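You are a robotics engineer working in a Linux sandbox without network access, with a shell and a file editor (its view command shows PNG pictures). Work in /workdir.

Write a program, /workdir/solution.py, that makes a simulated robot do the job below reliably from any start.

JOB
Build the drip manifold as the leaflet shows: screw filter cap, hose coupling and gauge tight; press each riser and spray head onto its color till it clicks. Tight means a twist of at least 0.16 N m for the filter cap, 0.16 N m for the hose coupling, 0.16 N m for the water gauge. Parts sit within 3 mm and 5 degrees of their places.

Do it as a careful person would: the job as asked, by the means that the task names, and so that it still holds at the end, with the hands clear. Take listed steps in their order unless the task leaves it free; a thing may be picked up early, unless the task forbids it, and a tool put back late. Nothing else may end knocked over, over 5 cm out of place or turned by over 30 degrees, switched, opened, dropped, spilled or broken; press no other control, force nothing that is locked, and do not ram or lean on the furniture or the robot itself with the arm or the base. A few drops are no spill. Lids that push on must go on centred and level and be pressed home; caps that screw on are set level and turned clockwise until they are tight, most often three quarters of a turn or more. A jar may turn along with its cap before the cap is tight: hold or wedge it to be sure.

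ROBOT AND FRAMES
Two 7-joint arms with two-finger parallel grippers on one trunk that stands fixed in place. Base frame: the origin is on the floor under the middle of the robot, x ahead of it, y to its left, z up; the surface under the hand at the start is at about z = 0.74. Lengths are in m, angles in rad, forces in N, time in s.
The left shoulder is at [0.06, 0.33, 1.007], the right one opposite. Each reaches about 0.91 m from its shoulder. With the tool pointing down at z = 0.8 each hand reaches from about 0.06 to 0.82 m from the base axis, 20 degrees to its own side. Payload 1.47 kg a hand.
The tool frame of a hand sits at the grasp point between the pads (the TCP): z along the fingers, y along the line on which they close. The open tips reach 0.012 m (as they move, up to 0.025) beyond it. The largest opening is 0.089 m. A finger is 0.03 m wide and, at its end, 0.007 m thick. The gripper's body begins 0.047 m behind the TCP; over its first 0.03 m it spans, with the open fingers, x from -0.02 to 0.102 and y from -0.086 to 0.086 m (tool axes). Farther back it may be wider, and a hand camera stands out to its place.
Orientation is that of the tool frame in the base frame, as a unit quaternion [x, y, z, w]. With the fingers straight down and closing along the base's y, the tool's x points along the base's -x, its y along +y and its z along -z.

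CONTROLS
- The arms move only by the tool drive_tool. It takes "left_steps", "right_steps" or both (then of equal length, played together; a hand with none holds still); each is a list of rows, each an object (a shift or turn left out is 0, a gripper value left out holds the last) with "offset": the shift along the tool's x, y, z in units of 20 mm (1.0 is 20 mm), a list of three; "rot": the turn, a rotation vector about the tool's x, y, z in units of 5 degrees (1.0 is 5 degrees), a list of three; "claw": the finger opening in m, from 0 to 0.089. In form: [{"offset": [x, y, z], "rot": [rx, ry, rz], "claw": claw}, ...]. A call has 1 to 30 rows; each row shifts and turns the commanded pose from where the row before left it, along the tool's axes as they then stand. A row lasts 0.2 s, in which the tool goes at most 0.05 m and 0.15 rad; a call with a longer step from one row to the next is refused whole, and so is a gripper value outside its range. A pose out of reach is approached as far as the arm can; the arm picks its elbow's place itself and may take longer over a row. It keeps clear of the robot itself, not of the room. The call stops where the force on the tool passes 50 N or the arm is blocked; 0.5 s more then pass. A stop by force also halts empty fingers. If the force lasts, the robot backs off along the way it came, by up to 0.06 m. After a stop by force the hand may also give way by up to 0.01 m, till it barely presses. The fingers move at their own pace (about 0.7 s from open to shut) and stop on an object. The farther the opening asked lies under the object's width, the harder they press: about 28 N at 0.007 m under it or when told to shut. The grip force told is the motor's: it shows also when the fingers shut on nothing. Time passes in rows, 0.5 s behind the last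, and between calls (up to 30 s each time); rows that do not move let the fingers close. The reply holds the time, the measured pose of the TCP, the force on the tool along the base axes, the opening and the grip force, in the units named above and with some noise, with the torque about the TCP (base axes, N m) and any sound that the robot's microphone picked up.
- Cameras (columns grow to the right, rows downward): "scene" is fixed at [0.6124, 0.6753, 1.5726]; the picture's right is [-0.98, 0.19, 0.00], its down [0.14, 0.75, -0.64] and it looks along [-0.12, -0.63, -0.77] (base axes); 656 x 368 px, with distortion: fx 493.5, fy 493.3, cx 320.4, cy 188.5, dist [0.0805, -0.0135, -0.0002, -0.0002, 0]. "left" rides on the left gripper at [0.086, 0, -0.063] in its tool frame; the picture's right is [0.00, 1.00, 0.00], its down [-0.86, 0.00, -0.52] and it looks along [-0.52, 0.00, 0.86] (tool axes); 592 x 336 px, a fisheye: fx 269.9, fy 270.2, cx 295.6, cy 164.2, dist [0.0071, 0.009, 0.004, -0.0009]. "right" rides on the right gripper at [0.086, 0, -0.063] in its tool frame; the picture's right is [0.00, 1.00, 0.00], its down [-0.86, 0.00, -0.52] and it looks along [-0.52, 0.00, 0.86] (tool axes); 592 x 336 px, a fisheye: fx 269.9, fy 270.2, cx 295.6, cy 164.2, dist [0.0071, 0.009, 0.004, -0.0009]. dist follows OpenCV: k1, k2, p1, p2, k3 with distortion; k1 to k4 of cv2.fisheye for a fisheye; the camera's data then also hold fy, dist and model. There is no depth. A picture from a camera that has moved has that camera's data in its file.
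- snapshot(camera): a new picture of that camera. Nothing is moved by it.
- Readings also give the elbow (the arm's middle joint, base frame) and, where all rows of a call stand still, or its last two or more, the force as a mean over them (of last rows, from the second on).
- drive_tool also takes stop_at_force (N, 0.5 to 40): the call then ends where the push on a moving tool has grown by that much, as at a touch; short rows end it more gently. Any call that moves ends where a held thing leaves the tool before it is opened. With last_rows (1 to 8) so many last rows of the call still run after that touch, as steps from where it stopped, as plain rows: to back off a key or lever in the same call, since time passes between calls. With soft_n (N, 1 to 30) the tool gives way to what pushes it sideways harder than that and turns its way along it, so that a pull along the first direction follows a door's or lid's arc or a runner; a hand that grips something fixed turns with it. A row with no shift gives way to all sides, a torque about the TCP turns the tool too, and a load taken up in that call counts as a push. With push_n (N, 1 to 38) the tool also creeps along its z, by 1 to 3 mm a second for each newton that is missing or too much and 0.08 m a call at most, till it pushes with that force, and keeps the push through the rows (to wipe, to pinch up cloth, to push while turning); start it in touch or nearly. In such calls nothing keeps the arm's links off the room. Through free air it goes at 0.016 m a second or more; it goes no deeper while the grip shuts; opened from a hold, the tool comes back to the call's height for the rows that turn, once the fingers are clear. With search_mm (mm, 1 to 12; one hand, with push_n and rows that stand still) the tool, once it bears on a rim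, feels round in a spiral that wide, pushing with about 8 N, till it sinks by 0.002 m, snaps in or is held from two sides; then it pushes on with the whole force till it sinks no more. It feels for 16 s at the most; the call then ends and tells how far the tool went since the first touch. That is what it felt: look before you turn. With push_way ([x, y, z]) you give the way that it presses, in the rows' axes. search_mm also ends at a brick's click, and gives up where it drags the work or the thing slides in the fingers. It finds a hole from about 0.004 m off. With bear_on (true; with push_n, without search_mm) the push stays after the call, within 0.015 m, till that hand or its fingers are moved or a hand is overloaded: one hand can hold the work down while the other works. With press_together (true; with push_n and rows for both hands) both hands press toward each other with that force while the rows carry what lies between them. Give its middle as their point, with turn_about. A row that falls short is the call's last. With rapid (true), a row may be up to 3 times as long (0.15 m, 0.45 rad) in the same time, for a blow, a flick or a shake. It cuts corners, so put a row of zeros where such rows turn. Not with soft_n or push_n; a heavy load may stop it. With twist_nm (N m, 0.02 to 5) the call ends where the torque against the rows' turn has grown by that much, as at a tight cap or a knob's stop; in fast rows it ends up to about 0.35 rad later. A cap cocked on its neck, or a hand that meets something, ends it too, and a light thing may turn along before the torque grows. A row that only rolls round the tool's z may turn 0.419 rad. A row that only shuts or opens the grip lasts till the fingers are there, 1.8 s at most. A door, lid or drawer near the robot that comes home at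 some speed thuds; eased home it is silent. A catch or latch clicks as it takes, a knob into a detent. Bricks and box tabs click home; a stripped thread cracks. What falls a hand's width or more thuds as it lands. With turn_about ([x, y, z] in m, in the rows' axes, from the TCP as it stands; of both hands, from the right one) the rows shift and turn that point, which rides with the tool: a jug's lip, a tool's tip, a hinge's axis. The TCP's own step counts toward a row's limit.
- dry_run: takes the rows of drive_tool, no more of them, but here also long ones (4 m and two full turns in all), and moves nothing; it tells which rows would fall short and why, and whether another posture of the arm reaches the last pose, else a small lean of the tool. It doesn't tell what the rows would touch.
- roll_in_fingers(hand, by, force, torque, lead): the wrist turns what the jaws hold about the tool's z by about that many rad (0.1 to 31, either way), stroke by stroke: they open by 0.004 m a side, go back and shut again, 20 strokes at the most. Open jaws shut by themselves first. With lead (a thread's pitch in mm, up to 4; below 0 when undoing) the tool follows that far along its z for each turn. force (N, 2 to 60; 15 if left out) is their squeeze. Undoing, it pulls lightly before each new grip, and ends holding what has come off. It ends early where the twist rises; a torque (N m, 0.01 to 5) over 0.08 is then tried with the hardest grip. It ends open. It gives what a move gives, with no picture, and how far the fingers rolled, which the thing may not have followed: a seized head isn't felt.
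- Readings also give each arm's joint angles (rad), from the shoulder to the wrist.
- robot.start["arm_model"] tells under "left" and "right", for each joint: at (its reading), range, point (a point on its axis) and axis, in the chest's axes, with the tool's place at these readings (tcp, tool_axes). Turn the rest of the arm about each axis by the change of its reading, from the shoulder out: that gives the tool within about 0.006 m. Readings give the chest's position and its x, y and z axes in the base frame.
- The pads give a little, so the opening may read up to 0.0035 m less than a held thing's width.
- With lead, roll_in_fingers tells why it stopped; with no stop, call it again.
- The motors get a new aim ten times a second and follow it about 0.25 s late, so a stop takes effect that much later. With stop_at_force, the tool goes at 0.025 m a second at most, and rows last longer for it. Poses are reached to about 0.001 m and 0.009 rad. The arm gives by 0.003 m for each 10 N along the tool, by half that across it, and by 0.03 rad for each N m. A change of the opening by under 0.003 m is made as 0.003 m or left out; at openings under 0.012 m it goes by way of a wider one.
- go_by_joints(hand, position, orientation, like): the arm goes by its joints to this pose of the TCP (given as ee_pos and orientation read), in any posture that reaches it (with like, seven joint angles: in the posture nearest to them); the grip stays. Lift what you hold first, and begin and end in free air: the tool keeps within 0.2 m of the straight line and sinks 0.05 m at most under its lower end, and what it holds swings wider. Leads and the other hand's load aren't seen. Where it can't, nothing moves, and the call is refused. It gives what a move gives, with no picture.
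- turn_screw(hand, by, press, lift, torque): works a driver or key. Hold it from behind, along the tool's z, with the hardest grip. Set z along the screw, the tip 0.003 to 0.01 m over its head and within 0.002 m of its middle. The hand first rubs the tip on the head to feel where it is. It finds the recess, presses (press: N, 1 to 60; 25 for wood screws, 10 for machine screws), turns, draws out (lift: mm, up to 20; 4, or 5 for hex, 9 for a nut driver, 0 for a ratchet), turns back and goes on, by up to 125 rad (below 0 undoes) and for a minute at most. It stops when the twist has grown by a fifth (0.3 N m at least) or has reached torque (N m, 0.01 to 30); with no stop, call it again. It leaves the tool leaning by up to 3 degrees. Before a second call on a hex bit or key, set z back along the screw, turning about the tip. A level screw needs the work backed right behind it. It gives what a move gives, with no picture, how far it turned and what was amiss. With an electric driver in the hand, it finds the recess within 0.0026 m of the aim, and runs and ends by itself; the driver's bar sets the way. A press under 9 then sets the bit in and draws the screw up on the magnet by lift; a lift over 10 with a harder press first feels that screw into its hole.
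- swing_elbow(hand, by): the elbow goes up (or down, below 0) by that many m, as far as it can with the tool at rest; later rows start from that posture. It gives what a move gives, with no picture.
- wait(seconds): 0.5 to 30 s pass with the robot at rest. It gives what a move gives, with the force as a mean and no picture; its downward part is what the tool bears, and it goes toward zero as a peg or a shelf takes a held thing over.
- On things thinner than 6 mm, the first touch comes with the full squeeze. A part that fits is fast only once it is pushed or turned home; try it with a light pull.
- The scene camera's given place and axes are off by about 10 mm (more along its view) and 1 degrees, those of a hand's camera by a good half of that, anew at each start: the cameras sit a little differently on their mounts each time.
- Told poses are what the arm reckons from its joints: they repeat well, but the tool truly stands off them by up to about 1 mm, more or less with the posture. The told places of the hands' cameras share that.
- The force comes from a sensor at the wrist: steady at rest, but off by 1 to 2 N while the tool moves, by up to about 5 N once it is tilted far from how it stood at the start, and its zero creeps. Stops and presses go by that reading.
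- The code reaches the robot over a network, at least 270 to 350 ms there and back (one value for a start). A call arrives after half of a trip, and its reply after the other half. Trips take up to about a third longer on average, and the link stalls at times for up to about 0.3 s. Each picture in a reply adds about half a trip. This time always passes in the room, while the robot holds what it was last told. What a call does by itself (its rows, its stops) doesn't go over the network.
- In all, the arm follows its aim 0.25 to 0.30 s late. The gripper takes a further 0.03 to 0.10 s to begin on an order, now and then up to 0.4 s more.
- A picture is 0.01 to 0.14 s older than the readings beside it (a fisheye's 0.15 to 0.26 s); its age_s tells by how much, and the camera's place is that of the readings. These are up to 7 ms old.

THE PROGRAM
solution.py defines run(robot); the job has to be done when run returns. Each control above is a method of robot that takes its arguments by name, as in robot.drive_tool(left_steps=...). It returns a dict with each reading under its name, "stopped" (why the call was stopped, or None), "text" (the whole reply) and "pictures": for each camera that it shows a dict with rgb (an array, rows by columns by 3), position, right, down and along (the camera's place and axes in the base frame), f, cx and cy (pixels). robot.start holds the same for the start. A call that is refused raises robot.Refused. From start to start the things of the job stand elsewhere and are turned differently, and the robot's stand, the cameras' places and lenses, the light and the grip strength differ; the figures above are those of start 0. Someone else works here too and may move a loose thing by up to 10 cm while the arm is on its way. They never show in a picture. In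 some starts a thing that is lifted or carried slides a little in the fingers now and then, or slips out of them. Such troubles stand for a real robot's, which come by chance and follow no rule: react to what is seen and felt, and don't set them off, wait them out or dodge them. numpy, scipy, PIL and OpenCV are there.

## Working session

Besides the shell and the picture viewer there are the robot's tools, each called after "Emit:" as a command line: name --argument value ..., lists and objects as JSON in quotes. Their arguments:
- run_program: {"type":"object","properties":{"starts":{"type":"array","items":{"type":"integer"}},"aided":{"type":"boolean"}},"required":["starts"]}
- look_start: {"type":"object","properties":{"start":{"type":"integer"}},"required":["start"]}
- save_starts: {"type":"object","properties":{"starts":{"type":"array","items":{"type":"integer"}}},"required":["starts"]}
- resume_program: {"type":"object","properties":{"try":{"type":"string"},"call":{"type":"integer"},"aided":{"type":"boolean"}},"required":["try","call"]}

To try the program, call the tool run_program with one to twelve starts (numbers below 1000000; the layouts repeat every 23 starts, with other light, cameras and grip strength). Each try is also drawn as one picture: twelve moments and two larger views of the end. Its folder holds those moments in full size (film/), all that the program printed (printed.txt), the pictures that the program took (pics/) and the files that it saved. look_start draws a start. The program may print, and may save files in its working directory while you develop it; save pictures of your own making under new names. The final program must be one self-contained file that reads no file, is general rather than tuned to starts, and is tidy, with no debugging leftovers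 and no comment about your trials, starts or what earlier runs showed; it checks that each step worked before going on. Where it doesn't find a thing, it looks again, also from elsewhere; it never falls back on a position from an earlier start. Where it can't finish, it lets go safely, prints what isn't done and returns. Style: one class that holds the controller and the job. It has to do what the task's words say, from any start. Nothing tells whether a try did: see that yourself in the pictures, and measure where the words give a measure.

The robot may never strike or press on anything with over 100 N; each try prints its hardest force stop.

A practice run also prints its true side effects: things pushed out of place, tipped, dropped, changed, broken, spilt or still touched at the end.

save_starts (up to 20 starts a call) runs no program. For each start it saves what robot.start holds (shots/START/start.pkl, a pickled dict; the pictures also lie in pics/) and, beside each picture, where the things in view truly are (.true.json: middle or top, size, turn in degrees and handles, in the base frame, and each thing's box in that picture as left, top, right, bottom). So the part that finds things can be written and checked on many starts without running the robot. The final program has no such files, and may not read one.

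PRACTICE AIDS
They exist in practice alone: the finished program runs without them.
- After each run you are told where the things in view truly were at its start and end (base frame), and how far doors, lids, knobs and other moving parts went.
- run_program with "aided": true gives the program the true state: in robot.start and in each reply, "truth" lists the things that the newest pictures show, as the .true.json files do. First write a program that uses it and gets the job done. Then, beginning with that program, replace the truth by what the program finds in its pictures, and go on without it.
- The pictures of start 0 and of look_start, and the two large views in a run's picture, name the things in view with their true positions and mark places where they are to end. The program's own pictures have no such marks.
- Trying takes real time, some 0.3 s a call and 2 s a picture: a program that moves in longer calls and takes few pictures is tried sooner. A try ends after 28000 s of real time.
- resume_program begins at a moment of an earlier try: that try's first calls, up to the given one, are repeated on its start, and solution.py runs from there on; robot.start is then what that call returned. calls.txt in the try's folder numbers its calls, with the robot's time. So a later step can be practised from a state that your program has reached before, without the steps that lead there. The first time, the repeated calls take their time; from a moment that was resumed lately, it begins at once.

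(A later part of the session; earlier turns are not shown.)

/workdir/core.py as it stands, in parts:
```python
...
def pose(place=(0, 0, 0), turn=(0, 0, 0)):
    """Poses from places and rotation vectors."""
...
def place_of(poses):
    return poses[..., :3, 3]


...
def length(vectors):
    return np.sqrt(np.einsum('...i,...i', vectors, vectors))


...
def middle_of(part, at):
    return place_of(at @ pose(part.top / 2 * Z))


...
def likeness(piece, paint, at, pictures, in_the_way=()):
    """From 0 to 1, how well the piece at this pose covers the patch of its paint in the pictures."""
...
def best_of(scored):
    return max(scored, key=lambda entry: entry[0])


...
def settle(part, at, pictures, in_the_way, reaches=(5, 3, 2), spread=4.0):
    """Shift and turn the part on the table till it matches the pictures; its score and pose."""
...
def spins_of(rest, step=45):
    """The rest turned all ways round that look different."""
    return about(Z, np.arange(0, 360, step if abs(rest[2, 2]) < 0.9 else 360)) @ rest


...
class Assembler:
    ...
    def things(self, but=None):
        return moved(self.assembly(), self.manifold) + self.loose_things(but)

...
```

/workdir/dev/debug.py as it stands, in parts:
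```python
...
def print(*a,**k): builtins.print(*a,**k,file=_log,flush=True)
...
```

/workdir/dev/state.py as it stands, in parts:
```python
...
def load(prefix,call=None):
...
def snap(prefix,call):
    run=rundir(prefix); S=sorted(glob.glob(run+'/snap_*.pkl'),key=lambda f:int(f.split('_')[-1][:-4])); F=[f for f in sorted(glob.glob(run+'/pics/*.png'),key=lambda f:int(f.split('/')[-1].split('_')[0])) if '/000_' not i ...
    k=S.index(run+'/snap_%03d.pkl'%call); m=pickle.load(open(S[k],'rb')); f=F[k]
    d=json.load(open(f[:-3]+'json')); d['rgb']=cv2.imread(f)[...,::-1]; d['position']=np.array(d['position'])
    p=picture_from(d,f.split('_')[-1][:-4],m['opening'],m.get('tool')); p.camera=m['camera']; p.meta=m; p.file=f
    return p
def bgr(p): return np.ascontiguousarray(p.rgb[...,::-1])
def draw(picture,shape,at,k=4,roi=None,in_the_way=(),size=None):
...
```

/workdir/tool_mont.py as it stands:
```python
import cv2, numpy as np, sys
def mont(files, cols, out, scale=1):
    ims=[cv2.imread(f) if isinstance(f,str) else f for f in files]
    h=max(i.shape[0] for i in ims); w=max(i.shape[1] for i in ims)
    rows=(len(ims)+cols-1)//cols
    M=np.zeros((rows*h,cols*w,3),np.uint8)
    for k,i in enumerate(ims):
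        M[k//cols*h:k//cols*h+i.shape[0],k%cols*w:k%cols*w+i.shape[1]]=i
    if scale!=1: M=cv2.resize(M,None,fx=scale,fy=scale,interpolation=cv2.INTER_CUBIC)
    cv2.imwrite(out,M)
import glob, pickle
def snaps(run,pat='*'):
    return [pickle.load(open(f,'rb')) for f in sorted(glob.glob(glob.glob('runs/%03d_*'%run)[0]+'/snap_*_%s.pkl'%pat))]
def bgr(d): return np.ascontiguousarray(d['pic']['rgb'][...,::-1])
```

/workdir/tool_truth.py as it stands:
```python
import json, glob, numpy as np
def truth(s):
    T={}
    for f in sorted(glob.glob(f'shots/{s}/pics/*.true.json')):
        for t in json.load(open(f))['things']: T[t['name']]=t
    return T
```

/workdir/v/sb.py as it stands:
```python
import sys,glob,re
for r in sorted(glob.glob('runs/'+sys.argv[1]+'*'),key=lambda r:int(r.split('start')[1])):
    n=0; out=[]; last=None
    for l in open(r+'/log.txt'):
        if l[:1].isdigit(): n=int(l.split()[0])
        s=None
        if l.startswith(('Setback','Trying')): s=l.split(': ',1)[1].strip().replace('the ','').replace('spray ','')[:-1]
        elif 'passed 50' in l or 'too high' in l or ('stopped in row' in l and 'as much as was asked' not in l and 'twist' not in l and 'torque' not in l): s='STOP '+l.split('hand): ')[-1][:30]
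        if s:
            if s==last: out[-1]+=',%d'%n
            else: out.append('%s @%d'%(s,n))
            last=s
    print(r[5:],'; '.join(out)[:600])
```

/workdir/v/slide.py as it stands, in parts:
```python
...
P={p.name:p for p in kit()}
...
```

Emit:
run_program --starts '[45,26,30,48,12,54,55,56,57,61,62,63]' --aided true

```text
start 45: the program ran to its end; ended at 580 s after 279 calls; force stops 0; side effects: none; picture: runs/039_start45/film.png
truly, at the start (base frame, m): drip manifold middle [0.607, 0.13, 0.78], turned -94.0 degrees; filter screen middle [0.68, 0.36, 0.763], turned 96.0 degrees; filter cap middle [0.471, 0.366, 0.754], turned -111.0 degrees; hose coupling middle [0.503, 0.084, 0.753], turned 127.0 degrees; water gauge middle [0.684, 0.422, 0.759], turned -95.0 degrees; red riser middle [0.503, -0.022, 0.748], turned -42.0 degrees; red spray head middle [0.436, 0.11, 0.748], turned -54.0 degrees; yellow riser middle [0.687, -0.149, 0.787], turned -87.0 degrees; yellow spray head middle [0.556, 0.404, 0.748], turned 84.0 degrees; green riser middle [0.525, -0.157, 0.795], turned -87.0 degrees; green spray head middle [0.443, -0.174, 0.748], turned -33.0 degrees; blue riser middle [0.633, -0.152, 0.802], turned -87.0 degrees; blue spray head middle [0.563, -0.084, 0.748], turned 73.0 degrees; gauge block middle [0.505, 0.22, 0.748], turned -90.0 degrees; riser block middle [0.606, -0.153, 0.749], turned -87.0 degrees; manifold leaflet middle [0.786, 0.108, 0.873], turned -91.0 degrees
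truly, at the end (base frame, m): drip manifold middle [0.607, 0.132, 0.78], turned -94.0 degrees; filter cap middle [0.613, 0.216, 0.824], turned -85.0 degrees; hose coupling middle [0.617, 0.281, 0.822], turned 96.0 degrees; water gauge middle [0.677, 0.36, 0.761], turned -10.0 degrees; red riser middle [0.503, -0.022, 0.748], turned -42.0 degrees; red spray head middle [0.436, 0.11, 0.748], turned -54.0 degrees; yellow riser middle [0.687, -0.149, 0.787], turned -87.0 degrees; yellow spray head middle [0.556, 0.404, 0.748], turned 84.0 degrees; green riser middle [0.525, -0.157, 0.795], turned -87.0 degrees; green spray head middle [0.443, -0.174, 0.748], turned -33.0 degrees; blue riser middle [0.633, -0.152, 0.802], turned -87.0 degrees; blue spray head middle [0.563, -0.084, 0.748], turned 73.0 degrees; thumb nut middle [0.49, 0.563, 0.747], turned -90.0 degrees; end cap middle [0.47, 0.65, 0.747], turned -90.0 degrees; thumb nut middle [0.56, 0.583, 0.747], turned -90.0 degrees
.
Setback: the water gauge is not where it was.
Setback: the water gauge is not where it was.
Setback: the water gauge is not where it was.
Setback: the water gauge is not where it was.
Setback: the water gauge is not where it was.
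Setback: the water gauge is not where it was.
Setback: there is no room to grasp the water gauge.
Not done: water gauge, red riser, yellow riser, green riser, blue riser, red spray head, yellow spray head, green spray head, blue spray head.
END t 580.2 cpu 73 rss 147

start 26: the program ran to its end; ended at 1006 s after 551 calls; force stops 1, the hardest at 50 N; side effects: none; picture: runs/039_start26/film.png
truly, at the start (base frame, m): drip manifold middle [0.599, -0.044, 0.78], turned -90.0 degrees; filter screen middle [0.561, 0.215, 0.763], turned 60.0 degrees; filter cap middle [0.666, 0.287, 0.754], turned 108.0 degrees; hose coupling middle [0.504, 0.292, 0.753], turned 138.0 degrees; water gauge middle [0.41, 0.149, 0.759], turned -114.0 degrees; red riser middle [0.448, -0.336, 0.748], turned -151.0 degrees; red spray head middle [0.43, 0.088, 0.748], turned -85.0 degrees; yellow riser middle [0.681, -0.292, 0.787], turned -80.0 degrees; yellow spray head middle [0.487, -0.134, 0.748], turned 54.0 degrees; green riser middle [0.521, -0.32, 0.795], turned -80.0 degrees; green spray head middle [0.768, -0.365, 0.748], turned -19.0 degrees; blue riser middle [0.628, -0.301, 0.802], turned -80.0 degrees; blue spray head middle [0.481, 0.011, 0.748], turned -137.0 degrees; gauge block middle [0.505, 0.07, 0.748], turned -90.0 degrees; riser block middle [0.601, -0.306, 0.749], turned -80.0 degrees; thumb nut middle [0.49, 0.413, 0.747], turned -90.0 degrees
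truly, at the end (base frame, m): drip manifold middle [0.599, -0.043, 0.78], turned -90.0 degrees; filter cap middle [0.598, 0.042, 0.824], turned 61.0 degrees; hose coupling middle [0.598, 0.107, 0.822], turned 97.0 degrees; water gauge middle [0.599, -0.028, 0.813], turned -50.0 degrees; red riser middle [0.599, -0.083, 0.823], turned 150.0 degrees; red spray head middle [0.599, -0.083, 0.858], turned 163.0 degrees; yellow riser middle [0.599, -0.12, 0.831], turned -20.0 degrees; yellow spray head middle [0.599, -0.12, 0.873], turned -165.0 degrees; green riser middle [0.6, -0.157, 0.838], turned -84.0 degrees; green spray head middle [0.6, -0.157, 0.888], turned -148.0 degrees; blue riser middle [0.6, -0.194, 0.846], turned -69.0 degrees; blue spray head middle [0.6, -0.194, 0.903], turned -179.0 degrees
The manifold is built.
END t 1006.2 cpu 39 rss 147

start 30: the program ran to its end; ended at 1087 s after 586 calls; force stops 0; side effects: none; picture: runs/039_start30/film.png
truly, at the start (base frame, m): drip manifold middle [0.632, -0.085, 0.78], turned -90.0 degrees; filter screen middle [0.533, 0.187, 0.763], turned 167.0 degrees; filter cap middle [0.436, -0.076, 0.754], turned -110.0 degrees; hose coupling middle [0.469, 0.145, 0.753], turned -40.0 degrees; water gauge middle [0.496, 0.262, 0.759], turned -163.0 degrees; red riser middle [0.542, -0.311, 0.748], turned -86.0 degrees; red spray head middle [0.67, 0.155, 0.748], turned -35.0 degrees; yellow riser middle [0.619, -0.367, 0.787], turned -84.0 degrees; yellow spray head middle [0.503, -0.11, 0.748], turned 75.0 degrees; green riser middle [0.458, -0.382, 0.795], turned -84.0 degrees; green spray head middle [0.682, -0.349, 0.748], turned -121.0 degrees; blue riser middle [0.566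, -0.372, 0.802], turned -84.0 degrees; blue spray head middle [0.789, -0.332, 0.748], turned 67.0 degrees; gauge block middle [0.505, 0.02, 0.748], turned -90.0 degrees; riser block middle [0.539, -0.374, 0.749], turned -84.0 degrees; thumb nut middle [0.49, 0.363, 0.747], turned -90.0 degrees
truly, at the end (base frame, m): drip manifold middle [0.632, -0.08, 0.78], turned -89.0 degrees; filter cap middle [0.63, 0.005, 0.824], turned -53.0 degrees; hose coupling middle [0.629, 0.07, 0.822], turned 119.0 degrees; water gauge middle [0.631, -0.065, 0.813], turned -95.0 degrees; red riser middle [0.632, -0.12, 0.823], turned -148.0 degrees; red spray head middle [0.632, -0.12, 0.858], turned -163.0 degrees; yellow riser middle [0.633, -0.157, 0.831], turned -35.0 degrees; yellow spray head middle [0.633, -0.157, 0.873], turned -147.0 degrees; green riser middle [0.634, -0.194, 0.838], turned -23.0 degrees; green spray head middle [0.634, -0.194, 0.888], turned -179.0 degrees; blue riser middle [0.635, -0.231, 0.846], turned -51.0 degrees; blue spray head middle [0.634, -0.232, 0.903], turned 71.0 degrees; riser block middle [0.539, -0.375, 0.749], turned -85.0 degrees
Setback: the filter cap is not where it was.
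Setback: the blue spray head slipped from the fingers.
The manifold is built.
END t 1087.2 cpu 44 rss 147

start 48: the program ran to its end; ended at 970 s after 520 calls; force stops 0; side effects: none; picture: runs/039_start48/film.png
truly, at the start (base frame, m): drip manifold middle [0.57, 0.119, 0.78], turned -95.0 degrees; filter screen middle [0.601, 0.495, 0.763], turned -84.0 degrees; filter cap middle [0.687, 0.388, 0.754], turned 37.0 degrees; hose coupling middle [0.451, 0.292, 0.753], turned 112.0 degrees; water gauge middle [0.478, 0.381, 0.759], turned 178.0 degrees; red riser middle [0.444, 0.109, 0.748], turned -115.0 degrees; red spray head middle [0.48, 0.026, 0.748], turned -53.0 degrees; yellow riser middle [0.59, -0.117, 0.787], turned -91.0 degrees; yellow spray head middle [0.432, 0.035, 0.748], turned 160.0 degrees; green riser middle [0.428, -0.115, 0.795], turned -91.0 degrees; green spray head middle [0.386, -0.173, 0.748], turned 55.0 degrees; blue riser middle [0.536, -0.116, 0.802], turned -91.0 degrees; blue spray head middle [0.387, 0.191, 0.748], turned 26.0 degrees; riser block middle [0.509, -0.116, 0.749], turned -91.0 degrees; gauge block middle [0.455, 0.22, 0.748], turned -90.0 degrees; manifold leaflet middle [0.749, 0.115, 0.873], turned -90.0 degrees
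truly, at the end (base frame, m): drip manifold middle [0.572, 0.122, 0.78], turned -96.0 degrees; filter cap middle [0.58, 0.206, 0.824], turned 6.0 degrees; hose coupling middle [0.586, 0.271, 0.822], turned 81.0 degrees; water gauge middle [0.573, 0.137, 0.813], turned 121.0 degrees; red riser middle [0.568, 0.082, 0.823], turned 146.0 degrees; red spray head middle [0.568, 0.082, 0.858], turned 144.0 degrees; yellow riser middle [0.564, 0.045, 0.831], turned -23.0 degrees; yellow spray head middle [0.564, 0.045, 0.873], turned 174.0 degrees; green riser middle [0.561, 0.008, 0.838], turned -37.0 degrees; green spray head middle [0.561, 0.008, 0.888], turned -170.0 degrees; blue riser middle [0.557, -0.029, 0.846], turned -86.0 degrees; blue spray head middle [0.557, -0.029, 0.903], turned 159.0 degrees; thumb nut middle [0.44, 0.563, 0.747], turned -90.0 degrees; end cap middle [0.42, 0.65, 0.747], turned -90.0 degrees; thumb nut middle [0.51, 0.583, 0.747], turned -90.0 degrees; chain sprocket middle [0.498, 0.665, 0.749], turned -90.0 degrees
The manifold is built.
END t 970.1 cpu 36 rss 147

start 12: the program ran to its end; ended at 993 s after 566 calls; force stops 0; side effects: none; picture: runs/039_start12/film.png
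truly, at the start (base frame, m): drip manifold middle [0.629, 0.031, 0.78], turned -90.0 degrees; filter screen middle [0.451, 0.311, 0.763], turned -107.0 degrees; filter cap middle [0.637, 0.377, 0.754], turned 19.0 degrees; hose coupling middle [0.538, 0.316, 0.753], turned -126.0 degrees; water gauge middle [0.414, 0.058, 0.759], turned 38.0 degrees; red riser middle [0.616, -0.256, 0.748], turned -108.0 degrees; red spray head middle [0.469, -0.277, 0.748], turned 9.0 degrees; yellow riser middle [0.651, -0.197, 0.787], turned -90.0 degrees; yellow spray head middle [0.523, 0.022, 0.748], turned -66.0 degrees; green riser middle [0.489, -0.197, 0.795], turned -90.0 degrees; green spray head middle [0.46, -0.053, 0.748], turned 56.0 degrees; blue riser middle [0.597, -0.197, 0.802], turned -90.0 degrees; blue spray head middle [0.52, 0.102, 0.748], turned 48.0 degrees; riser block middle [0.57, -0.197, 0.749], turned -90.0 degrees; gauge block middle [0.505, 0.17, 0.748], turned -90.0 degrees; thumb nut middle [0.49, 0.513, 0.747], turned -90.0 degrees
truly, at the end (base frame, m): drip manifold middle [0.628, 0.032, 0.78], turned -90.0 degrees; filter cap middle [0.628, 0.117, 0.824], turned 16.0 degrees; hose coupling middle [0.628, 0.182, 0.822], turned 96.0 degrees; water gauge middle [0.628, 0.047, 0.813], turned 20.0 degrees; red riser middle [0.628, -0.008, 0.823], turned 153.0 degrees; red spray head middle [0.628, -0.009, 0.858], turned 161.0 degrees; yellow riser middle [0.628, -0.045, 0.831], turned -80.0 degrees; yellow spray head middle [0.628, -0.046, 0.873], turned 165.0 degrees; green riser middle [0.628, -0.082, 0.838], turned -50.0 degrees; green spray head middle [0.628, -0.082, 0.888], turned -165.0 degrees; blue riser middle [0.628, -0.119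, 0.846], turned -79.0 degrees; blue spray head middle [0.628, -0.12, 0.903], turned -166.0 degrees; thumb nut middle [0.49, 0.513, 0.747], turned -90.0 degrees; end cap middle [0.47, 0.6, 0.747], turned -90.0 degrees; thumb nut middle [0.56, 0.533, 0.747], turned -90.0 degrees; chain sprocket middle [0.548, 0.615, 0.749], turned -90.0 degrees
Setback: the red riser slipped from the fingers.
The manifold is built.
END t 993.2 cpu 41 rss 147

start 54: the program ran to its end; ended at 1015 s after 579 calls; force stops 0; side effects: none; picture: runs/039_start54/film.png
truly, at the start (base frame, m): drip manifold middle [0.621, 0.066, 0.78], turned -88.0 degrees; filter screen middle [0.518, -0.038, 0.763], turned -44.0 degrees; filter cap middle [0.502, 0.24, 0.754], turned -156.0 degrees; hose coupling middle [0.653, 0.324, 0.753], turned -135.0 degrees; water gauge middle [0.448, -0.119, 0.759], turned -19.0 degrees; red riser middle [0.54, 0.041, 0.748], turned 154.0 degrees; red spray head middle [0.46, 0.055, 0.748], turned 138.0 degrees; yellow riser middle [0.693, -0.293, 0.787], turned -98.0 degrees; yellow spray head middle [0.482, -0.192, 0.748], turned 116.0 degrees; green riser middle [0.533, -0.272, 0.795], turned -98.0 degrees; green spray head middle [0.532, -0.108, 0.748], turned 32.0 degrees; blue riser middle [0.64, -0.286, 0.802], turned -98.0 degrees; blue spray head middle [0.525, -0.198, 0.748], turned -151.0 degrees; gauge block middle [0.505, 0.12, 0.748], turned -90.0 degrees; riser block middle [0.613, -0.282, 0.749], turned -98.0 degrees; manifold leaflet middle [0.792, 0.019, 0.873], turned -92.0 degrees
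truly, at the end (base frame, m): drip manifold middle [0.622, 0.066, 0.78], turned -88.0 degrees; filter cap middle [0.619, 0.151, 0.824], turned -119.0 degrees; hose coupling middle [0.617, 0.216, 0.822], turned 85.0 degrees; water gauge middle [0.621, 0.081, 0.813], turned 71.0 degrees; red riser middle [0.623, 0.026, 0.823], turned -122.0 degrees; red spray head middle [0.623, 0.026, 0.858], turned 152.0 degrees; yellow riser middle [0.624, -0.011, 0.831], turned -38.0 degrees; yellow spray head middle [0.624, -0.011, 0.873], turned -178.0 degrees; green riser middle [0.625, -0.048, 0.838], turned -36.0 degrees; green spray head middle [0.625, -0.048, 0.888], turned -163.0 degrees; blue riser middle [0.626, -0.085, 0.846], turned -50.0 degrees; blue spray head middle [0.626, -0.085, 0.903], turned -88.0 degrees
Setback: the water gauge is not where it was.
Setback: the fingers missed the blue spray head.
Setback: the blue spray head is not where it was.
The manifold is built.
END t 1014.4 cpu 44 rss 147

start 55: the program ran to its end; ended at 1073 s after 593 calls; force stops 2, the hardest at 50 N; side effects: none; picture: runs/039_start55/film.png
truly, at the start (base frame, m): drip manifold middle [0.702, -0.006, 0.78], turned -92.0 degrees; filter screen middle [0.723, 0.244, 0.763], turned 81.0 degrees; filter cap middle [0.718, 0.35, 0.754], turned -179.0 degrees; hose coupling middle [0.623, 0.324, 0.753], turned -163.0 degrees; water gauge middle [0.592, 0.199, 0.759], turned -19.0 degrees; red riser middle [0.594, -0.157, 0.748], turned -102.0 degrees; red spray head middle [0.595, -0.317, 0.748], turned 70.0 degrees; yellow riser middle [0.737, -0.254, 0.787], turned -95.0 degrees; yellow spray head middle [0.59, 0.05, 0.748], turned -128.0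 degrees; green riser middle [0.576, -0.239, 0.795], turned -95.0 degrees; green spray head middle [0.875, -0.268, 0.748], turned 105.0 degrees; blue riser middle [0.683, -0.249, 0.802], turned -95.0 degrees; blue spray head middle [0.536, 0.067, 0.748], turned 27.0 degrees; riser block middle [0.656, -0.247, 0.749], turned -95.0 degrees; gauge block middle [0.605, 0.12, 0.748], turned -90.0 degrees
truly, at the end (base frame, m): drip manifold middle [0.701, -0.004, 0.78], turned -92.0 degrees; water gauge middle [0.701, 0.011, 0.813], turned 35.0 degrees; red riser middle [0.699, -0.044, 0.823], turned -179.0 degrees; red spray head middle [0.699, -0.044, 0.858], turned 154.0 degrees; yellow riser middle [0.698, -0.081, 0.831], turned -37.0 degrees; yellow spray head middle [0.698, -0.081, 0.873], turned -167.0 degrees; green riser middle [0.697, -0.118, 0.838], turned -51.0 degrees; green spray head middle [0.697, -0.118, 0.888], turned -123.0 degrees; blue riser middle [0.696, -0.155, 0.846], turned -69.0 degrees; blue spray head middle [0.696, -0.155, 0.903], turned 165.0 degrees
The manifold is built.
END t 1073.0 cpu 41 rss 147

start 56: the program ran to its end; ended at 971 s after 557 calls; force stops 0; side effects: none; picture: runs/039_start56/film.png
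truly, at the start (base frame, m): drip manifold middle [0.625, 0.08, 0.78], turned -89.0 degrees; filter screen middle [0.457, 0.107, 0.763], turned -37.0 degrees; filter cap middle [0.574, 0.453, 0.754], turned 112.0 degrees; hose coupling middle [0.472, 0.05, 0.753], turned 75.0 degrees; water gauge middle [0.651, 0.306, 0.759], turned 21.0 degrees; red riser middle [0.607, -0.208, 0.748], turned -114.0 degrees; red spray head middle [0.528, 0.103, 0.748], turned 49.0 degrees; yellow riser middle [0.651, -0.147, 0.787], turned -90.0 degrees; yellow spray head middle [0.536, -0.076, 0.748], turned -55.0 degrees; green riser middle [0.489, -0.147, 0.795], turned -90.0 degrees; green spray head middle [0.49, 0.304, 0.748], turned 48.0 degrees; blue riser middle [0.597, -0.147, 0.802], turned -90.0 degrees; blue spray head middle [0.534, -0.015, 0.748], turned 104.0 degrees; riser block middle [0.57, -0.147, 0.749], turned -90.0 degrees; gauge block middle [0.505, 0.22, 0.748], turned -90.0 degrees
truly, at the end (base frame, m): drip manifold middle [0.621, 0.081, 0.78], turned -88.0 degrees; filter cap middle [0.619, 0.166, 0.824], turned 87.0 degrees; hose coupling middle [0.617, 0.231, 0.822], turned 111.0 degrees; water gauge middle [0.621, 0.096, 0.813], turned 7.0 degrees; red spray head middle [0.622, 0.041, 0.858], turned -178.0 degrees; yellow riser middle [0.623, 0.004, 0.831], turned -72.0 degrees; yellow spray head middle [0.623, 0.004, 0.873], turned -164.0 degrees; green riser middle [0.624, -0.033, 0.838], turned -41.0 degrees; green spray head middle [0.624, -0.033, 0.888], turned -163.0 degrees; blue riser middle [0.625, -0.07, 0.846], turned -104.0 degrees; blue spray head middle [0.625, -0.07, 0.903], turned -73.0 degrees
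The manifold is built.
END t 970.4 cpu 35 rss 147

start 57: the program ran to its end; ended at 1196 s after 651 calls; force stops 0; side effects: none; picture: runs/039_start57/film.png
truly, at the start (base frame, m): drip manifold middle [0.67, -0.012, 0.78], turned -135.0 degrees; filter screen middle [0.841, 0.364, 0.763], turned -162.0 degrees; filter cap middle [0.606, 0.093, 0.754], turned 108.0 degrees; hose coupling middle [0.792, 0.216, 0.753], turned -142.0 degrees; water gauge middle [0.454, -0.045, 0.759], turned -117.0 degrees; red riser middle [0.59, -0.338, 0.748], turned -63.0 degrees; red spray head middle [0.567, -0.294, 0.748], turned -21.0 degrees; yellow riser middle [0.465, -0.199, 0.787], turned -123.0 degrees; yellow spray head middle [0.509, 0.03, 0.748], turned -125.0 degrees; green riser middle [0.329, -0.11, 0.795], turned -123.0 degrees; green spray head middle [0.469, -0.114, 0.748], turned 169.0 degrees; blue riser middle [0.419, -0.169, 0.802], turned -123.0 degrees; blue spray head middle [0.736, 0.174, 0.748], turned -170.0 degrees; riser block middle [0.397, -0.155, 0.749], turned -123.0 degrees; gauge block middle [0.654, 0.152, 0.748], turned -135.0 degrees; manifold leaflet middle [0.781, -0.137, 0.873], turned -134.0 degrees
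truly, at the end (base frame, m): drip manifold middle [0.67, -0.013, 0.78], turned -135.0 degrees; filter cap middle [0.729, 0.047, 0.824], turned 141.0 degrees; hose coupling middle [0.775, 0.094, 0.822], turned 130.0 degrees; water gauge middle [0.68, -0.003, 0.813], turned -55.0 degrees; red riser middle [0.642, -0.042, 0.823], turned 123.0 degrees; red spray head middle [0.641, -0.042, 0.858], turned 102.0 degrees; yellow riser middle [0.616, -0.068, 0.831], turned -108.0 degrees; yellow spray head middle [0.616, -0.068, 0.873], turned 135.0 degrees; green riser middle [0.59, -0.095, 0.838], turned -46.0 degrees; green spray head middle [0.59, -0.095, 0.888], turned 120.0 degrees; blue riser middle [0.564, -0.121, 0.846], turned -121.0 degrees; blue spray head middle [0.564, -0.121, 0.903], turned -149.0 degrees
The manifold is built.
END t 1195.9 cpu 40 rss 147

start 61: the program ran to its end; ended at 975 s after 564 calls; force stops 0; side effects: none; picture: runs/039_start61/film.png
truly, at the start (base frame, m): drip manifold middle [0.57, 0.144, 0.78], turned -95.0 degrees; filter screen middle [0.496, 0.502, 0.763], turned -116.0 degrees; filter cap middle [0.435, 0.055, 0.754], turned -177.0 degrees; hose coupling middle [0.401, 0.359, 0.753], turned -67.0 degrees; water gauge middle [0.414, 0.47, 0.759], turned 71.0 degrees; red riser middle [0.434, -0.067, 0.748], turned -107.0 degrees; red spray head middle [0.518, -0.208, 0.748], turned -36.0 degrees; yellow riser middle [0.575, -0.154, 0.787], turned -91.0 degrees; yellow spray head middle [0.597, 0.374, 0.748], turned 2.0 degrees; green riser middle [0.413, -0.151, 0.795], turned -91.0 degrees; green spray head middle [0.495, -0.066, 0.748], turned 156.0 degrees; blue riser middle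 [0.521, -0.153, 0.802], turned -91.0 degrees; blue spray head middle [0.454, 0.32, 0.748], turned 73.0 degrees; riser block middle [0.494, -0.152, 0.749], turned -91.0 degrees; gauge block middle [0.455, 0.22, 0.748], turned -90.0 degrees; manifold leaflet middle [0.749, 0.115, 0.873], turned -90.0 degrees
truly, at the end (base frame, m): drip manifold middle [0.569, 0.143, 0.78], turned -95.0 degrees; filter cap middle [0.577, 0.227, 0.824], turned -135.0 degrees; hose coupling middle [0.583, 0.292, 0.822], turned 94.0 degrees; water gauge middle [0.57, 0.158, 0.813], turned 68.0 degrees; red riser middle [0.565, 0.103, 0.823], turned 175.0 degrees; red spray head middle [0.565, 0.103, 0.858], turned 180.0 degrees; yellow riser middle [0.562, 0.066, 0.831], turned -82.0 degrees; yellow spray head middle [0.562, 0.066, 0.873], turned -180.0 degrees; green riser middle [0.558, 0.029, 0.838], turned -132.0 degrees; green spray head middle [0.558, 0.029, 0.888], turned -170.0 degrees; blue riser middle [0.555, -0.008, 0.846], turned -57.0 degrees; blue spray head middle [0.555, -0.008, 0.903], turned -121.0 degrees; thumb nut middle [0.44, 0.563, 0.747], turned -90.0 degrees; thumb nut middle [0.51, 0.583, 0.747], turned -90.0 degrees; motor capacitor middle [0.595, 0.56, 0.766], turned -90.0 degrees; gauge block middle [0.455, 0.22, 0.748], turned -90.0 degrees
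The manifold is built.
END t 974.5 cpu 39 rss 148

start 62: the program ran to its end; ended at 1058 s after 573 calls; force stops 0; side effects: none; picture: runs/039_start62/film.png
truly, at the start (base frame, m): drip manifold middle [0.705, 0.112, 0.78], turned -86.0 degrees; filter screen middle [0.785, 0.39, 0.763], turned 135.0 degrees; filter cap middle [0.619, 0.356, 0.754], turned 130.0 degrees; hose coupling middle [0.544, -0.018, 0.753], turned 171.0 degrees; water gauge middle [0.587, 0.276, 0.759], turned -38.0 degrees; red riser middle [0.591, -0.161, 0.748], turned -63.0 degrees; red spray head middle [0.595, 0.08, 0.748], turned -72.0 degrees; yellow riser middle [0.829, -0.144, 0.787], turned -90.0 degrees; yellow spray head middle [0.602, 0.01, 0.748], turned -166.0 degrees; green riser middle [0.667, -0.143, 0.795], turned -90.0 degrees; green spray head middle [0.567, 0.177, 0.748], turned 3.0 degrees; blue riser middle [0.775, -0.144, 0.802], turned -90.0 degrees; blue spray head middle [0.591, 0.138, 0.748], turned 68.0 degrees; gauge block middle [0.592, 0.238, 0.748], turned -103.0 degrees
truly, at the end (base frame, m): drip manifold middle [0.703, 0.112, 0.78], turned -85.0 degrees; filter cap middle [0.697, 0.197, 0.824], turned 92.0 degrees; hose coupling middle [0.692, 0.261, 0.822], turned 99.0 degrees; water gauge middle [0.702, 0.127, 0.813], turned -87.0 degrees; red riser middle [0.707, 0.072, 0.823], turned -162.0 degrees; red spray head middle [0.706, 0.072, 0.858], turned 169.0 degrees; yellow riser middle [0.709, 0.035, 0.831], turned -116.0 degrees; yellow spray head middle [0.709, 0.035, 0.873], turned -161.0 degrees; green riser middle [0.712, -0.002, 0.838], turned -104.0 degrees; green spray head middle [0.712,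 -0.002, 0.888], turned -161.0 degrees; blue riser middle [0.715, -0.039, 0.846], turned -89.0 degrees; blue spray head middle [0.715, -0.039, 0.903], turned -161.0 degrees; thumb nut middle [0.59, 0.563, 0.747], turned -90.0 degrees
The manifold is built.
END t 1058.1 cpu 64 rss 147

start 63: the program ran to its end; ended at 1027 s after 553 calls; force stops 1, the hardest at 50 N; side effects: none; picture: runs/039_start63/film.png
truly, at the start (base frame, m): drip manifold middle [0.634, 0.024, 0.78], turned -92.0 degrees; filter screen middle [0.433, 0.294, 0.763], turned -134.0 degrees; filter cap middle [0.543, 0.407, 0.754], turned -74.0 degrees; hose coupling middle [0.624, 0.326, 0.753], turned -179.0 degrees; water gauge middle [0.526, 0.273, 0.759], turned -82.0 degrees; red riser middle [0.808, -0.23, 0.748], turned -52.0 degrees; red spray head middle [0.537, 0.086, 0.748], turned 47.0 degrees; yellow riser middle [0.609, -0.219, 0.787], turned -94.0 degrees; yellow spray head middle [0.417, 0.16, 0.748], turned -116.0 degrees; green riser middle [0.448, -0.207, 0.795], turned -94.0 degrees; green spray head middle [0.477, -0.046, 0.748], turned 177.0 degrees; blue riser middle [0.555, -0.215, 0.802], turned -94.0 degrees; blue spray head middle [0.552, 0.019, 0.748], turned -83.0 degrees; riser block middle [0.528, -0.213, 0.749], turned -94.0 degrees; gauge block middle [0.505, 0.17, 0.748], turned -90.0 degrees; manifold leaflet middle [0.8, 0.078, 0.873], turned -90.0 degrees
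truly, at the end (base frame, m): drip manifold middle [0.633, 0.026, 0.78], turned -92.0 degrees; filter cap middle [0.637, 0.111, 0.824], turned -78.0 degrees; hose coupling middle [0.64, 0.176, 0.822], turned 110.0 degrees; water gauge middle [0.634, 0.041, 0.813], turned -109.0 degrees; red riser middle [0.632, -0.014, 0.823], turned 147.0 degrees; red spray head middle [0.631, -0.014, 0.858], turned -168.0 degrees; yellow riser middle [0.63, -0.051, 0.831], turned -18.0 degrees; yellow spray head middle [0.63, -0.051, 0.873], turned 177.0 degrees; green riser middle [0.628, -0.088, 0.838], turned -34.0 degrees; green spray head middle [0.628, -0.088, 0.888], turned -168.0 degrees; blue riser middle [0.627, -0.125, 0.846], turned -80.0 degrees; blue spray head middle [0.627, -0.125, 0.903], turned -90.0 degrees; thumb nut middle [0.49, 0.513, 0.747], turned -90.0 degrees; end cap middle [0.47, 0.6, 0.747], turned -90.0 degrees; thumb nut middle [0.56, 0.533, 0.747], turned -90.0 degrees; chain sprocket middle [0.548, 0.615, 0.749], turned -90.0 degrees
Setback: the filter screen is not where it was.
The manifold is built.
END t 1026.4 cpu 41 rss 147
```

```bash
cd /workdir; ./py v/sb.py 039; W=200 ./lg 039_start45 190 280 | grep -v "^[0-9]* [lr] [0-9]* t" | head -70
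```

```text
039_start12 STOP the held thing left the tool;  @255; red riser slipped from fingers @255
039_start26 STOP the force on the tool passed i @507
039_start30 filter cap is not where it was @74; STOP the held thing left the tool;  @539; blue head slipped from fingers @539
039_start45 STOP the held thing left the tool;  @208; water gauge slipped from fingers @208; water gauge is not where it was @216; there is no room to grasp water gauge @216; water gauge is not where it was @225,237,244,248,255,274; there is no room to grasp water gauge @277
039_start48 
039_start54 water gauge is not where it was @203; fingers missed blue head @541; blue head is not where it was @544
039_start55 STOP the force on the tool passed i @547,590
039_start56 
039_start57 
039_start61 
039_start62 
039_start63 filter screen is not where it was @54; STOP the force on the tool passed i @491
191 l 18 {'twist_nm': 0.08} t 394.3 [617.4 281.5 89.6] F [0.2 1.1 0.4] w 28.8 q [0.06 0.46 0.03 1.84 -0.02 0.84 1.16] ['stopped in row 6 (left hand): the torque grew by the amount asked; the commanded
== water gauge loose call 196 t 400.7 cpu 22
 pick left width 42 11 slant 0 direct True clutter True z [0. 0. -1.] [-0.15 0.66 -0. 1.46 0. 1.02 1.18]
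200 TRUE man [607. 132.] -94.0 TRUE part [684. 422. 19.] -95.0 0
 confirm 0.81 [684.16 421.79 18.95] moved [0.7 -0.37 0.] axis [0. 0. 1.] 1.0
201 l 6 {'saf': 5} t 408.5 [683.7 422. 64.5] F [0.3 0.7 -0.1] w 53.1
202 TRUE man [607. 132.] -94.0 TRUE part [684. 422. 19.] -95.0 0
 confirm 0.72 [684.17 421.75 18.95] moved [0.01 -0.04 -0.] axis [0. 0. 1.] 1.0
203 l 4 {'saf': 5} t 411.3 [684.2 422.4 40.2] F [0.3 0.4 -0.3] w 53.1
205 TRUE man [607. 132.] -94.0 TRUE part [684. 422. 19.] -94.0 0
== water gauge held call 206 t 415.1 cpu 23
Setback: the water gauge slipped from the fingers.
== water gauge lost call 208 t 417.1 cpu 23
212 TRUE man [607. 132.] -94.0 TRUE part [677. 360. 21.] -10.0 90
 search water gauge 0.59 (array([568.57, 405.44, 21.]), array([0.64, 0.77, 0.]))
== water gauge loose call 212 t 424.0 cpu 24
 pick left width 42 11 slant -50 direct True clutter True z [-0.41 -0.5 -0.77] [-0.55 0.88 0.34 1.22 0.13 1.66 -2.53]
216 TRUE man [607. 132.] -94.0 TRUE part [677. 360. 21.] -10.0 90
 confirm 0.23 [569.87 408.47 21.] moved [1.3 3.03 -0.] axis [1. -0.05 0.] 0.595
 search water gauge 0.58 (array([688.02, 162.14, 15.81]), array([0.31, 0.71, 0.63]))
Setback: the water gauge is not where it was.
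== water gauge loose call 216 t 430.3 cpu 25
Setback: there is no room to grasp the water gauge.
== water gauge lost call 216 t 430.3 cpu 27
219 TRUE man [607. 132.] -94.0 TRUE part [677. 360. 21.] -10.0 90
 search water gauge 0.52 (array([501.85, 531.79, 21.]), array([-0.81, -0.58, 0.]))
 search water gauge 0.66 (array([701.71, -133.17, 39.]), array([1. , -0.09, 0.]))
== water gauge loose call 219 t 441.0 cpu 28
 pick right width 37.9 7 slant 180 direct False clutter True z [0.08 0.94 -0.34] [-0.23 0.89 0.25 1.44 1.16 1.2 -2.24]
225 TRUE man [607. 132.] -94.0 TRUE part [677. 360. 21.] -10.0 90
 confirm 0.08 [703.26 -130.22 33.81] moved [1.55 2.95 -5.19] axis [-0.69 0.37 0.63] -0.715
 search water gauge 0.54 (array([399.37, -0.21, 21.]), array([-0.04, 1. , 0.]))
 search water gauge 0.50 (array([576.87, 20.98, 39.]), array([-0.85, -0.52, 0.]))
Setback: the water gauge is not where it was.
== water gauge lost call 225 t 458.8 cpu 34
228 TRUE man [607. 132.] -94.0 TRUE part [677. 360. 21.] -10.0 90
 search water gauge 0.37 (array([435.63, -176.55, 15.81]), array([-0.46, -0.63, 0.63]))
 search water gauge 0.45 (array([678.69, -139.37, 39.]), array([-0.97, 0.25, 0.]))
231 TRUE man [607. 132.] -94.0 TRUE part [677. 360. 21.] -10.0 90
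 search water gauge 0.59 (array([574.76, 547.46, 21.]), array([0.97, 0.26, 0.]))
== water gauge loose call 231 t 470.3 cpu 36
 pick left width 37.9 7 slant 180 direct False clutter True z [0. -0. -1.] [-0.4 0.44 0. 1.84 -0. 0.86 -1.71]
237 TRUE man [607. 132.] -94.0 TRUE part [677. 360. 21.] -10.0 90
 confirm 0.05 [574.38 547.96 21.] moved [-0.37 0.51 0.] axis [0.64 -0.76 0.] 0.426
 search water gauge 0.43 (array([391.89, 466.2 , 21.]), array([-0.67, -0.74, 0.]))
 search water gauge 0.00 None
Setback: the water gauge is not where it was.
== water gauge lost call 237 t 484.1 cpu 38
240 TRUE man [607. 132.] -94.0 TRUE part [677. 360. 21.] -10.0 90
 search water gauge 0.59 (array([558.17, 398.8 , 15.81]), array([-0.07, -0.77, 0.63]))
== water gauge loose call 240 t 487.5 cpu 39
 pick left width 42 11 slant 40 direct True clutter True z [0.02 0.19 -0.98] [0.15 0.27 -0.22 2.12 -0.2 0.74 -1.56]
244 TRUE man [607. 132.] -94.0 TRUE part [677. 360. 21.] -10.0 90
 confirm 0.26 [555.15 395.87 15.81] moved [-3.02 -2.93 -0.] axis [-0.08 0.77 0.63] -0.196
 search water gauge 0.60 (array([564.84, 548.45, 21.]), array([0.99, -0.1 , 0.]))
Setback: the water gauge is not where it was.
== water gauge loose call 244 t 492.7 cpu 40
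 pick left width 37.9 7 slant 180 direct False clutter True z [0.04 0.34 -0.94] [0.04 0.36 -0.38 2.05 -0.32 0.64 -1.73]
248 TRUE man [607. 132.] -94.0 TRUE part [677. 360. 21.] -10.0 90
 confirm 0.26 [566.41 558.43 21.] moved [1.57 9.98 0.] axis [1. -0.07 0.] 0.999
 search water gauge 0.28 (array([399.53, 525.94, 18.95]), array([0., 0., -1.]))
 search water gauge 0.00 None
Setback: the water gauge is not where it was.
== water gauge lost call 248 t 499.5 cpu 42
251 TRUE man [607. 132.] -94.0 TRUE part [677. 360. 21.] -10.0 90
 search water gauge 0.45 (array([597.02, 325.3 , 21.]), array([1., -0., 0.]))
 search water gauge 0.62 (array([583.52, 96.14, 39.]), array([1. , -0.1, 0.]))
== water gauge loose call 251 t 505.6 cpu 44
 pick left width 42 10 slant 105 direct False clutter True z [0.35 0.24 -0.91] [0.62 0.35 -0.08 1.99 -0.58 0.71 0.62]
255 TRUE man [607. 132.] -94.0 TRUE part [677. 360. 21.] -10.0 90
```

```bash
cd /workdir && cat > v/t.py <<'E'
exec(open('dev/state.py').read())
ims=[bgr(snap('039_start45',c)) for c in (212,216,231,240,251,255)]
cv2.imwrite('v/a.png',np.vstack([np.hstack(ims[k:k+2]) for k in (0,2,4)]))
E
./py v/t.py
```

```text
(no output)
```

View /workdir/v/a.png

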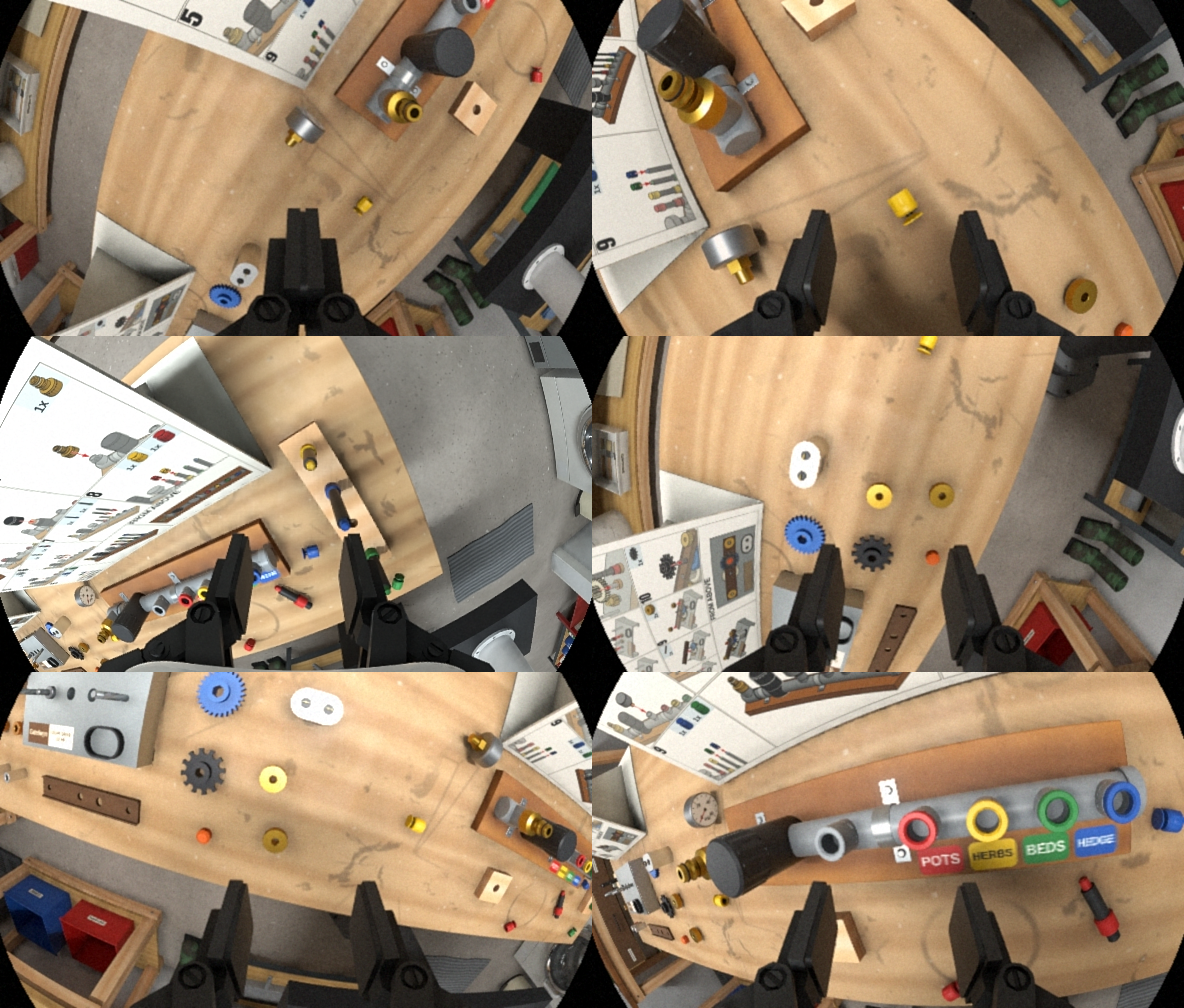

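```bash
cd /workdir && grep -l "TRUE part \[[^]]*\] [-0-9.]* \(90\|5[0-9]\|4[0-9]\|180\)$" runs/0*/log.txt | wc -l; cat > v/gl.py <<'E'
import glob,re
for r in sorted(glob.glob('runs/0[2-9]*/log.txt')):
    name=None; out=[]
    for l in open(r):
        if l.startswith('=='): name=l[3:].split(' call')[0]
        m=re.match(r'(\d+) snapshot \w+ .*TRUE part \[([^\]]*)\] (\S+) (\d+)',l)
        if m and name and name.startswith('water gauge') and 'held' not in name and int(m[4])>20: out.append((int(m[1]),m[2].split(),m[4]))
    if out: print(r,[o[0] for o in out],{(*o[1],o[2]) for o in out})
E
./py v/gl.py; cat > v/t.py <<'E'
exec(open('dev/state.py').read())
A=load('039_start45',208); part=A.P['water gauge']; ims=[]
for c in (212,216,231,251,255):
    p=snap('039_start45',c); others=A.things(part)
    s,at=best_of(settle(part,t,[p],others,(6,3,2)) for t in pose((677,360,0))@spins_of(part.rests[2],20))
    piece=part.piece if length(place_of(p.camera)-place_of(at))<200 else part.from_afar
    print(c,round(s,2),middle_of(part,at),at[:3,2],'dist',length(place_of(p.camera)-place_of(at)).round(),'like',likeness(piece,part.paint,at,[p],others))
    ims.append(draw(p,[part.piece],at,size=236))
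cv2.imwrite('v/a.png',np.hstack(ims))
E
./py v/t.py
```

```text
75
runs/025_start12/log.txt [198, 201, 204, 207, 210, 215, 220, 223, 228, 233, 238, 243, 246, 249, 252, 255, 258, 261, 266, 269, 272, 277, 280, 283, 286, 289, 292, 295, 300, 303, 306, 311, 314, 317, 320, 323, 326, 329, 334, 337, 340, 345, 348, 351, 354, 357, 360, 365, 368, 371, 376, 379, 382, 385, 388, 391, 396, 399, 402, 407, 410, 413, 416, 419, 422, 427, 430, 433, 438, 441, 444, 447, 450, 453, 456, 461, 464, 467] {('467.', '27.', '19.', '180')}
runs/026_start12/log.txt [201, 204, 211, 213, 216, 227, 230, 232, 235] {('438.', '122.', '21.', '90'), ('466.', '26.', '19.', '180'), ('467.', '27.', '19.', '180'), ('440.', '122.', '21.', '90')}
runs/039_start45/log.txt [212, 216, 219, 225, 228, 231, 237, 240, 244, 248, 251, 255, 258, 261, 264, 267, 270, 274, 277] {('677.', '360.', '21.', '90')}
212 0.44 [673.15 360.37  21.  ] [-0.53 -0.85  0.  ] dist 294.0 like 0.6292801918836831
216 0.43 [679.72 360.12  21.  ] [ 0.56 -0.83  0.  ] dist 205.0 like 0.6524036699847214
231 0.47 [680.27 361.    21.  ] [-0.3  -0.96  0.  ] dist 628.0 like 0.44111816755336436
251 0.36 [673.45 356.7   21.  ] [-0.8 -0.6  0. ] dist 356.0 like 0.6165873824814274
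255 0.45 [678.02 363.9   21.  ] [0.24 0.97 0.  ] dist 347.0 like 0.6088999959932302
```

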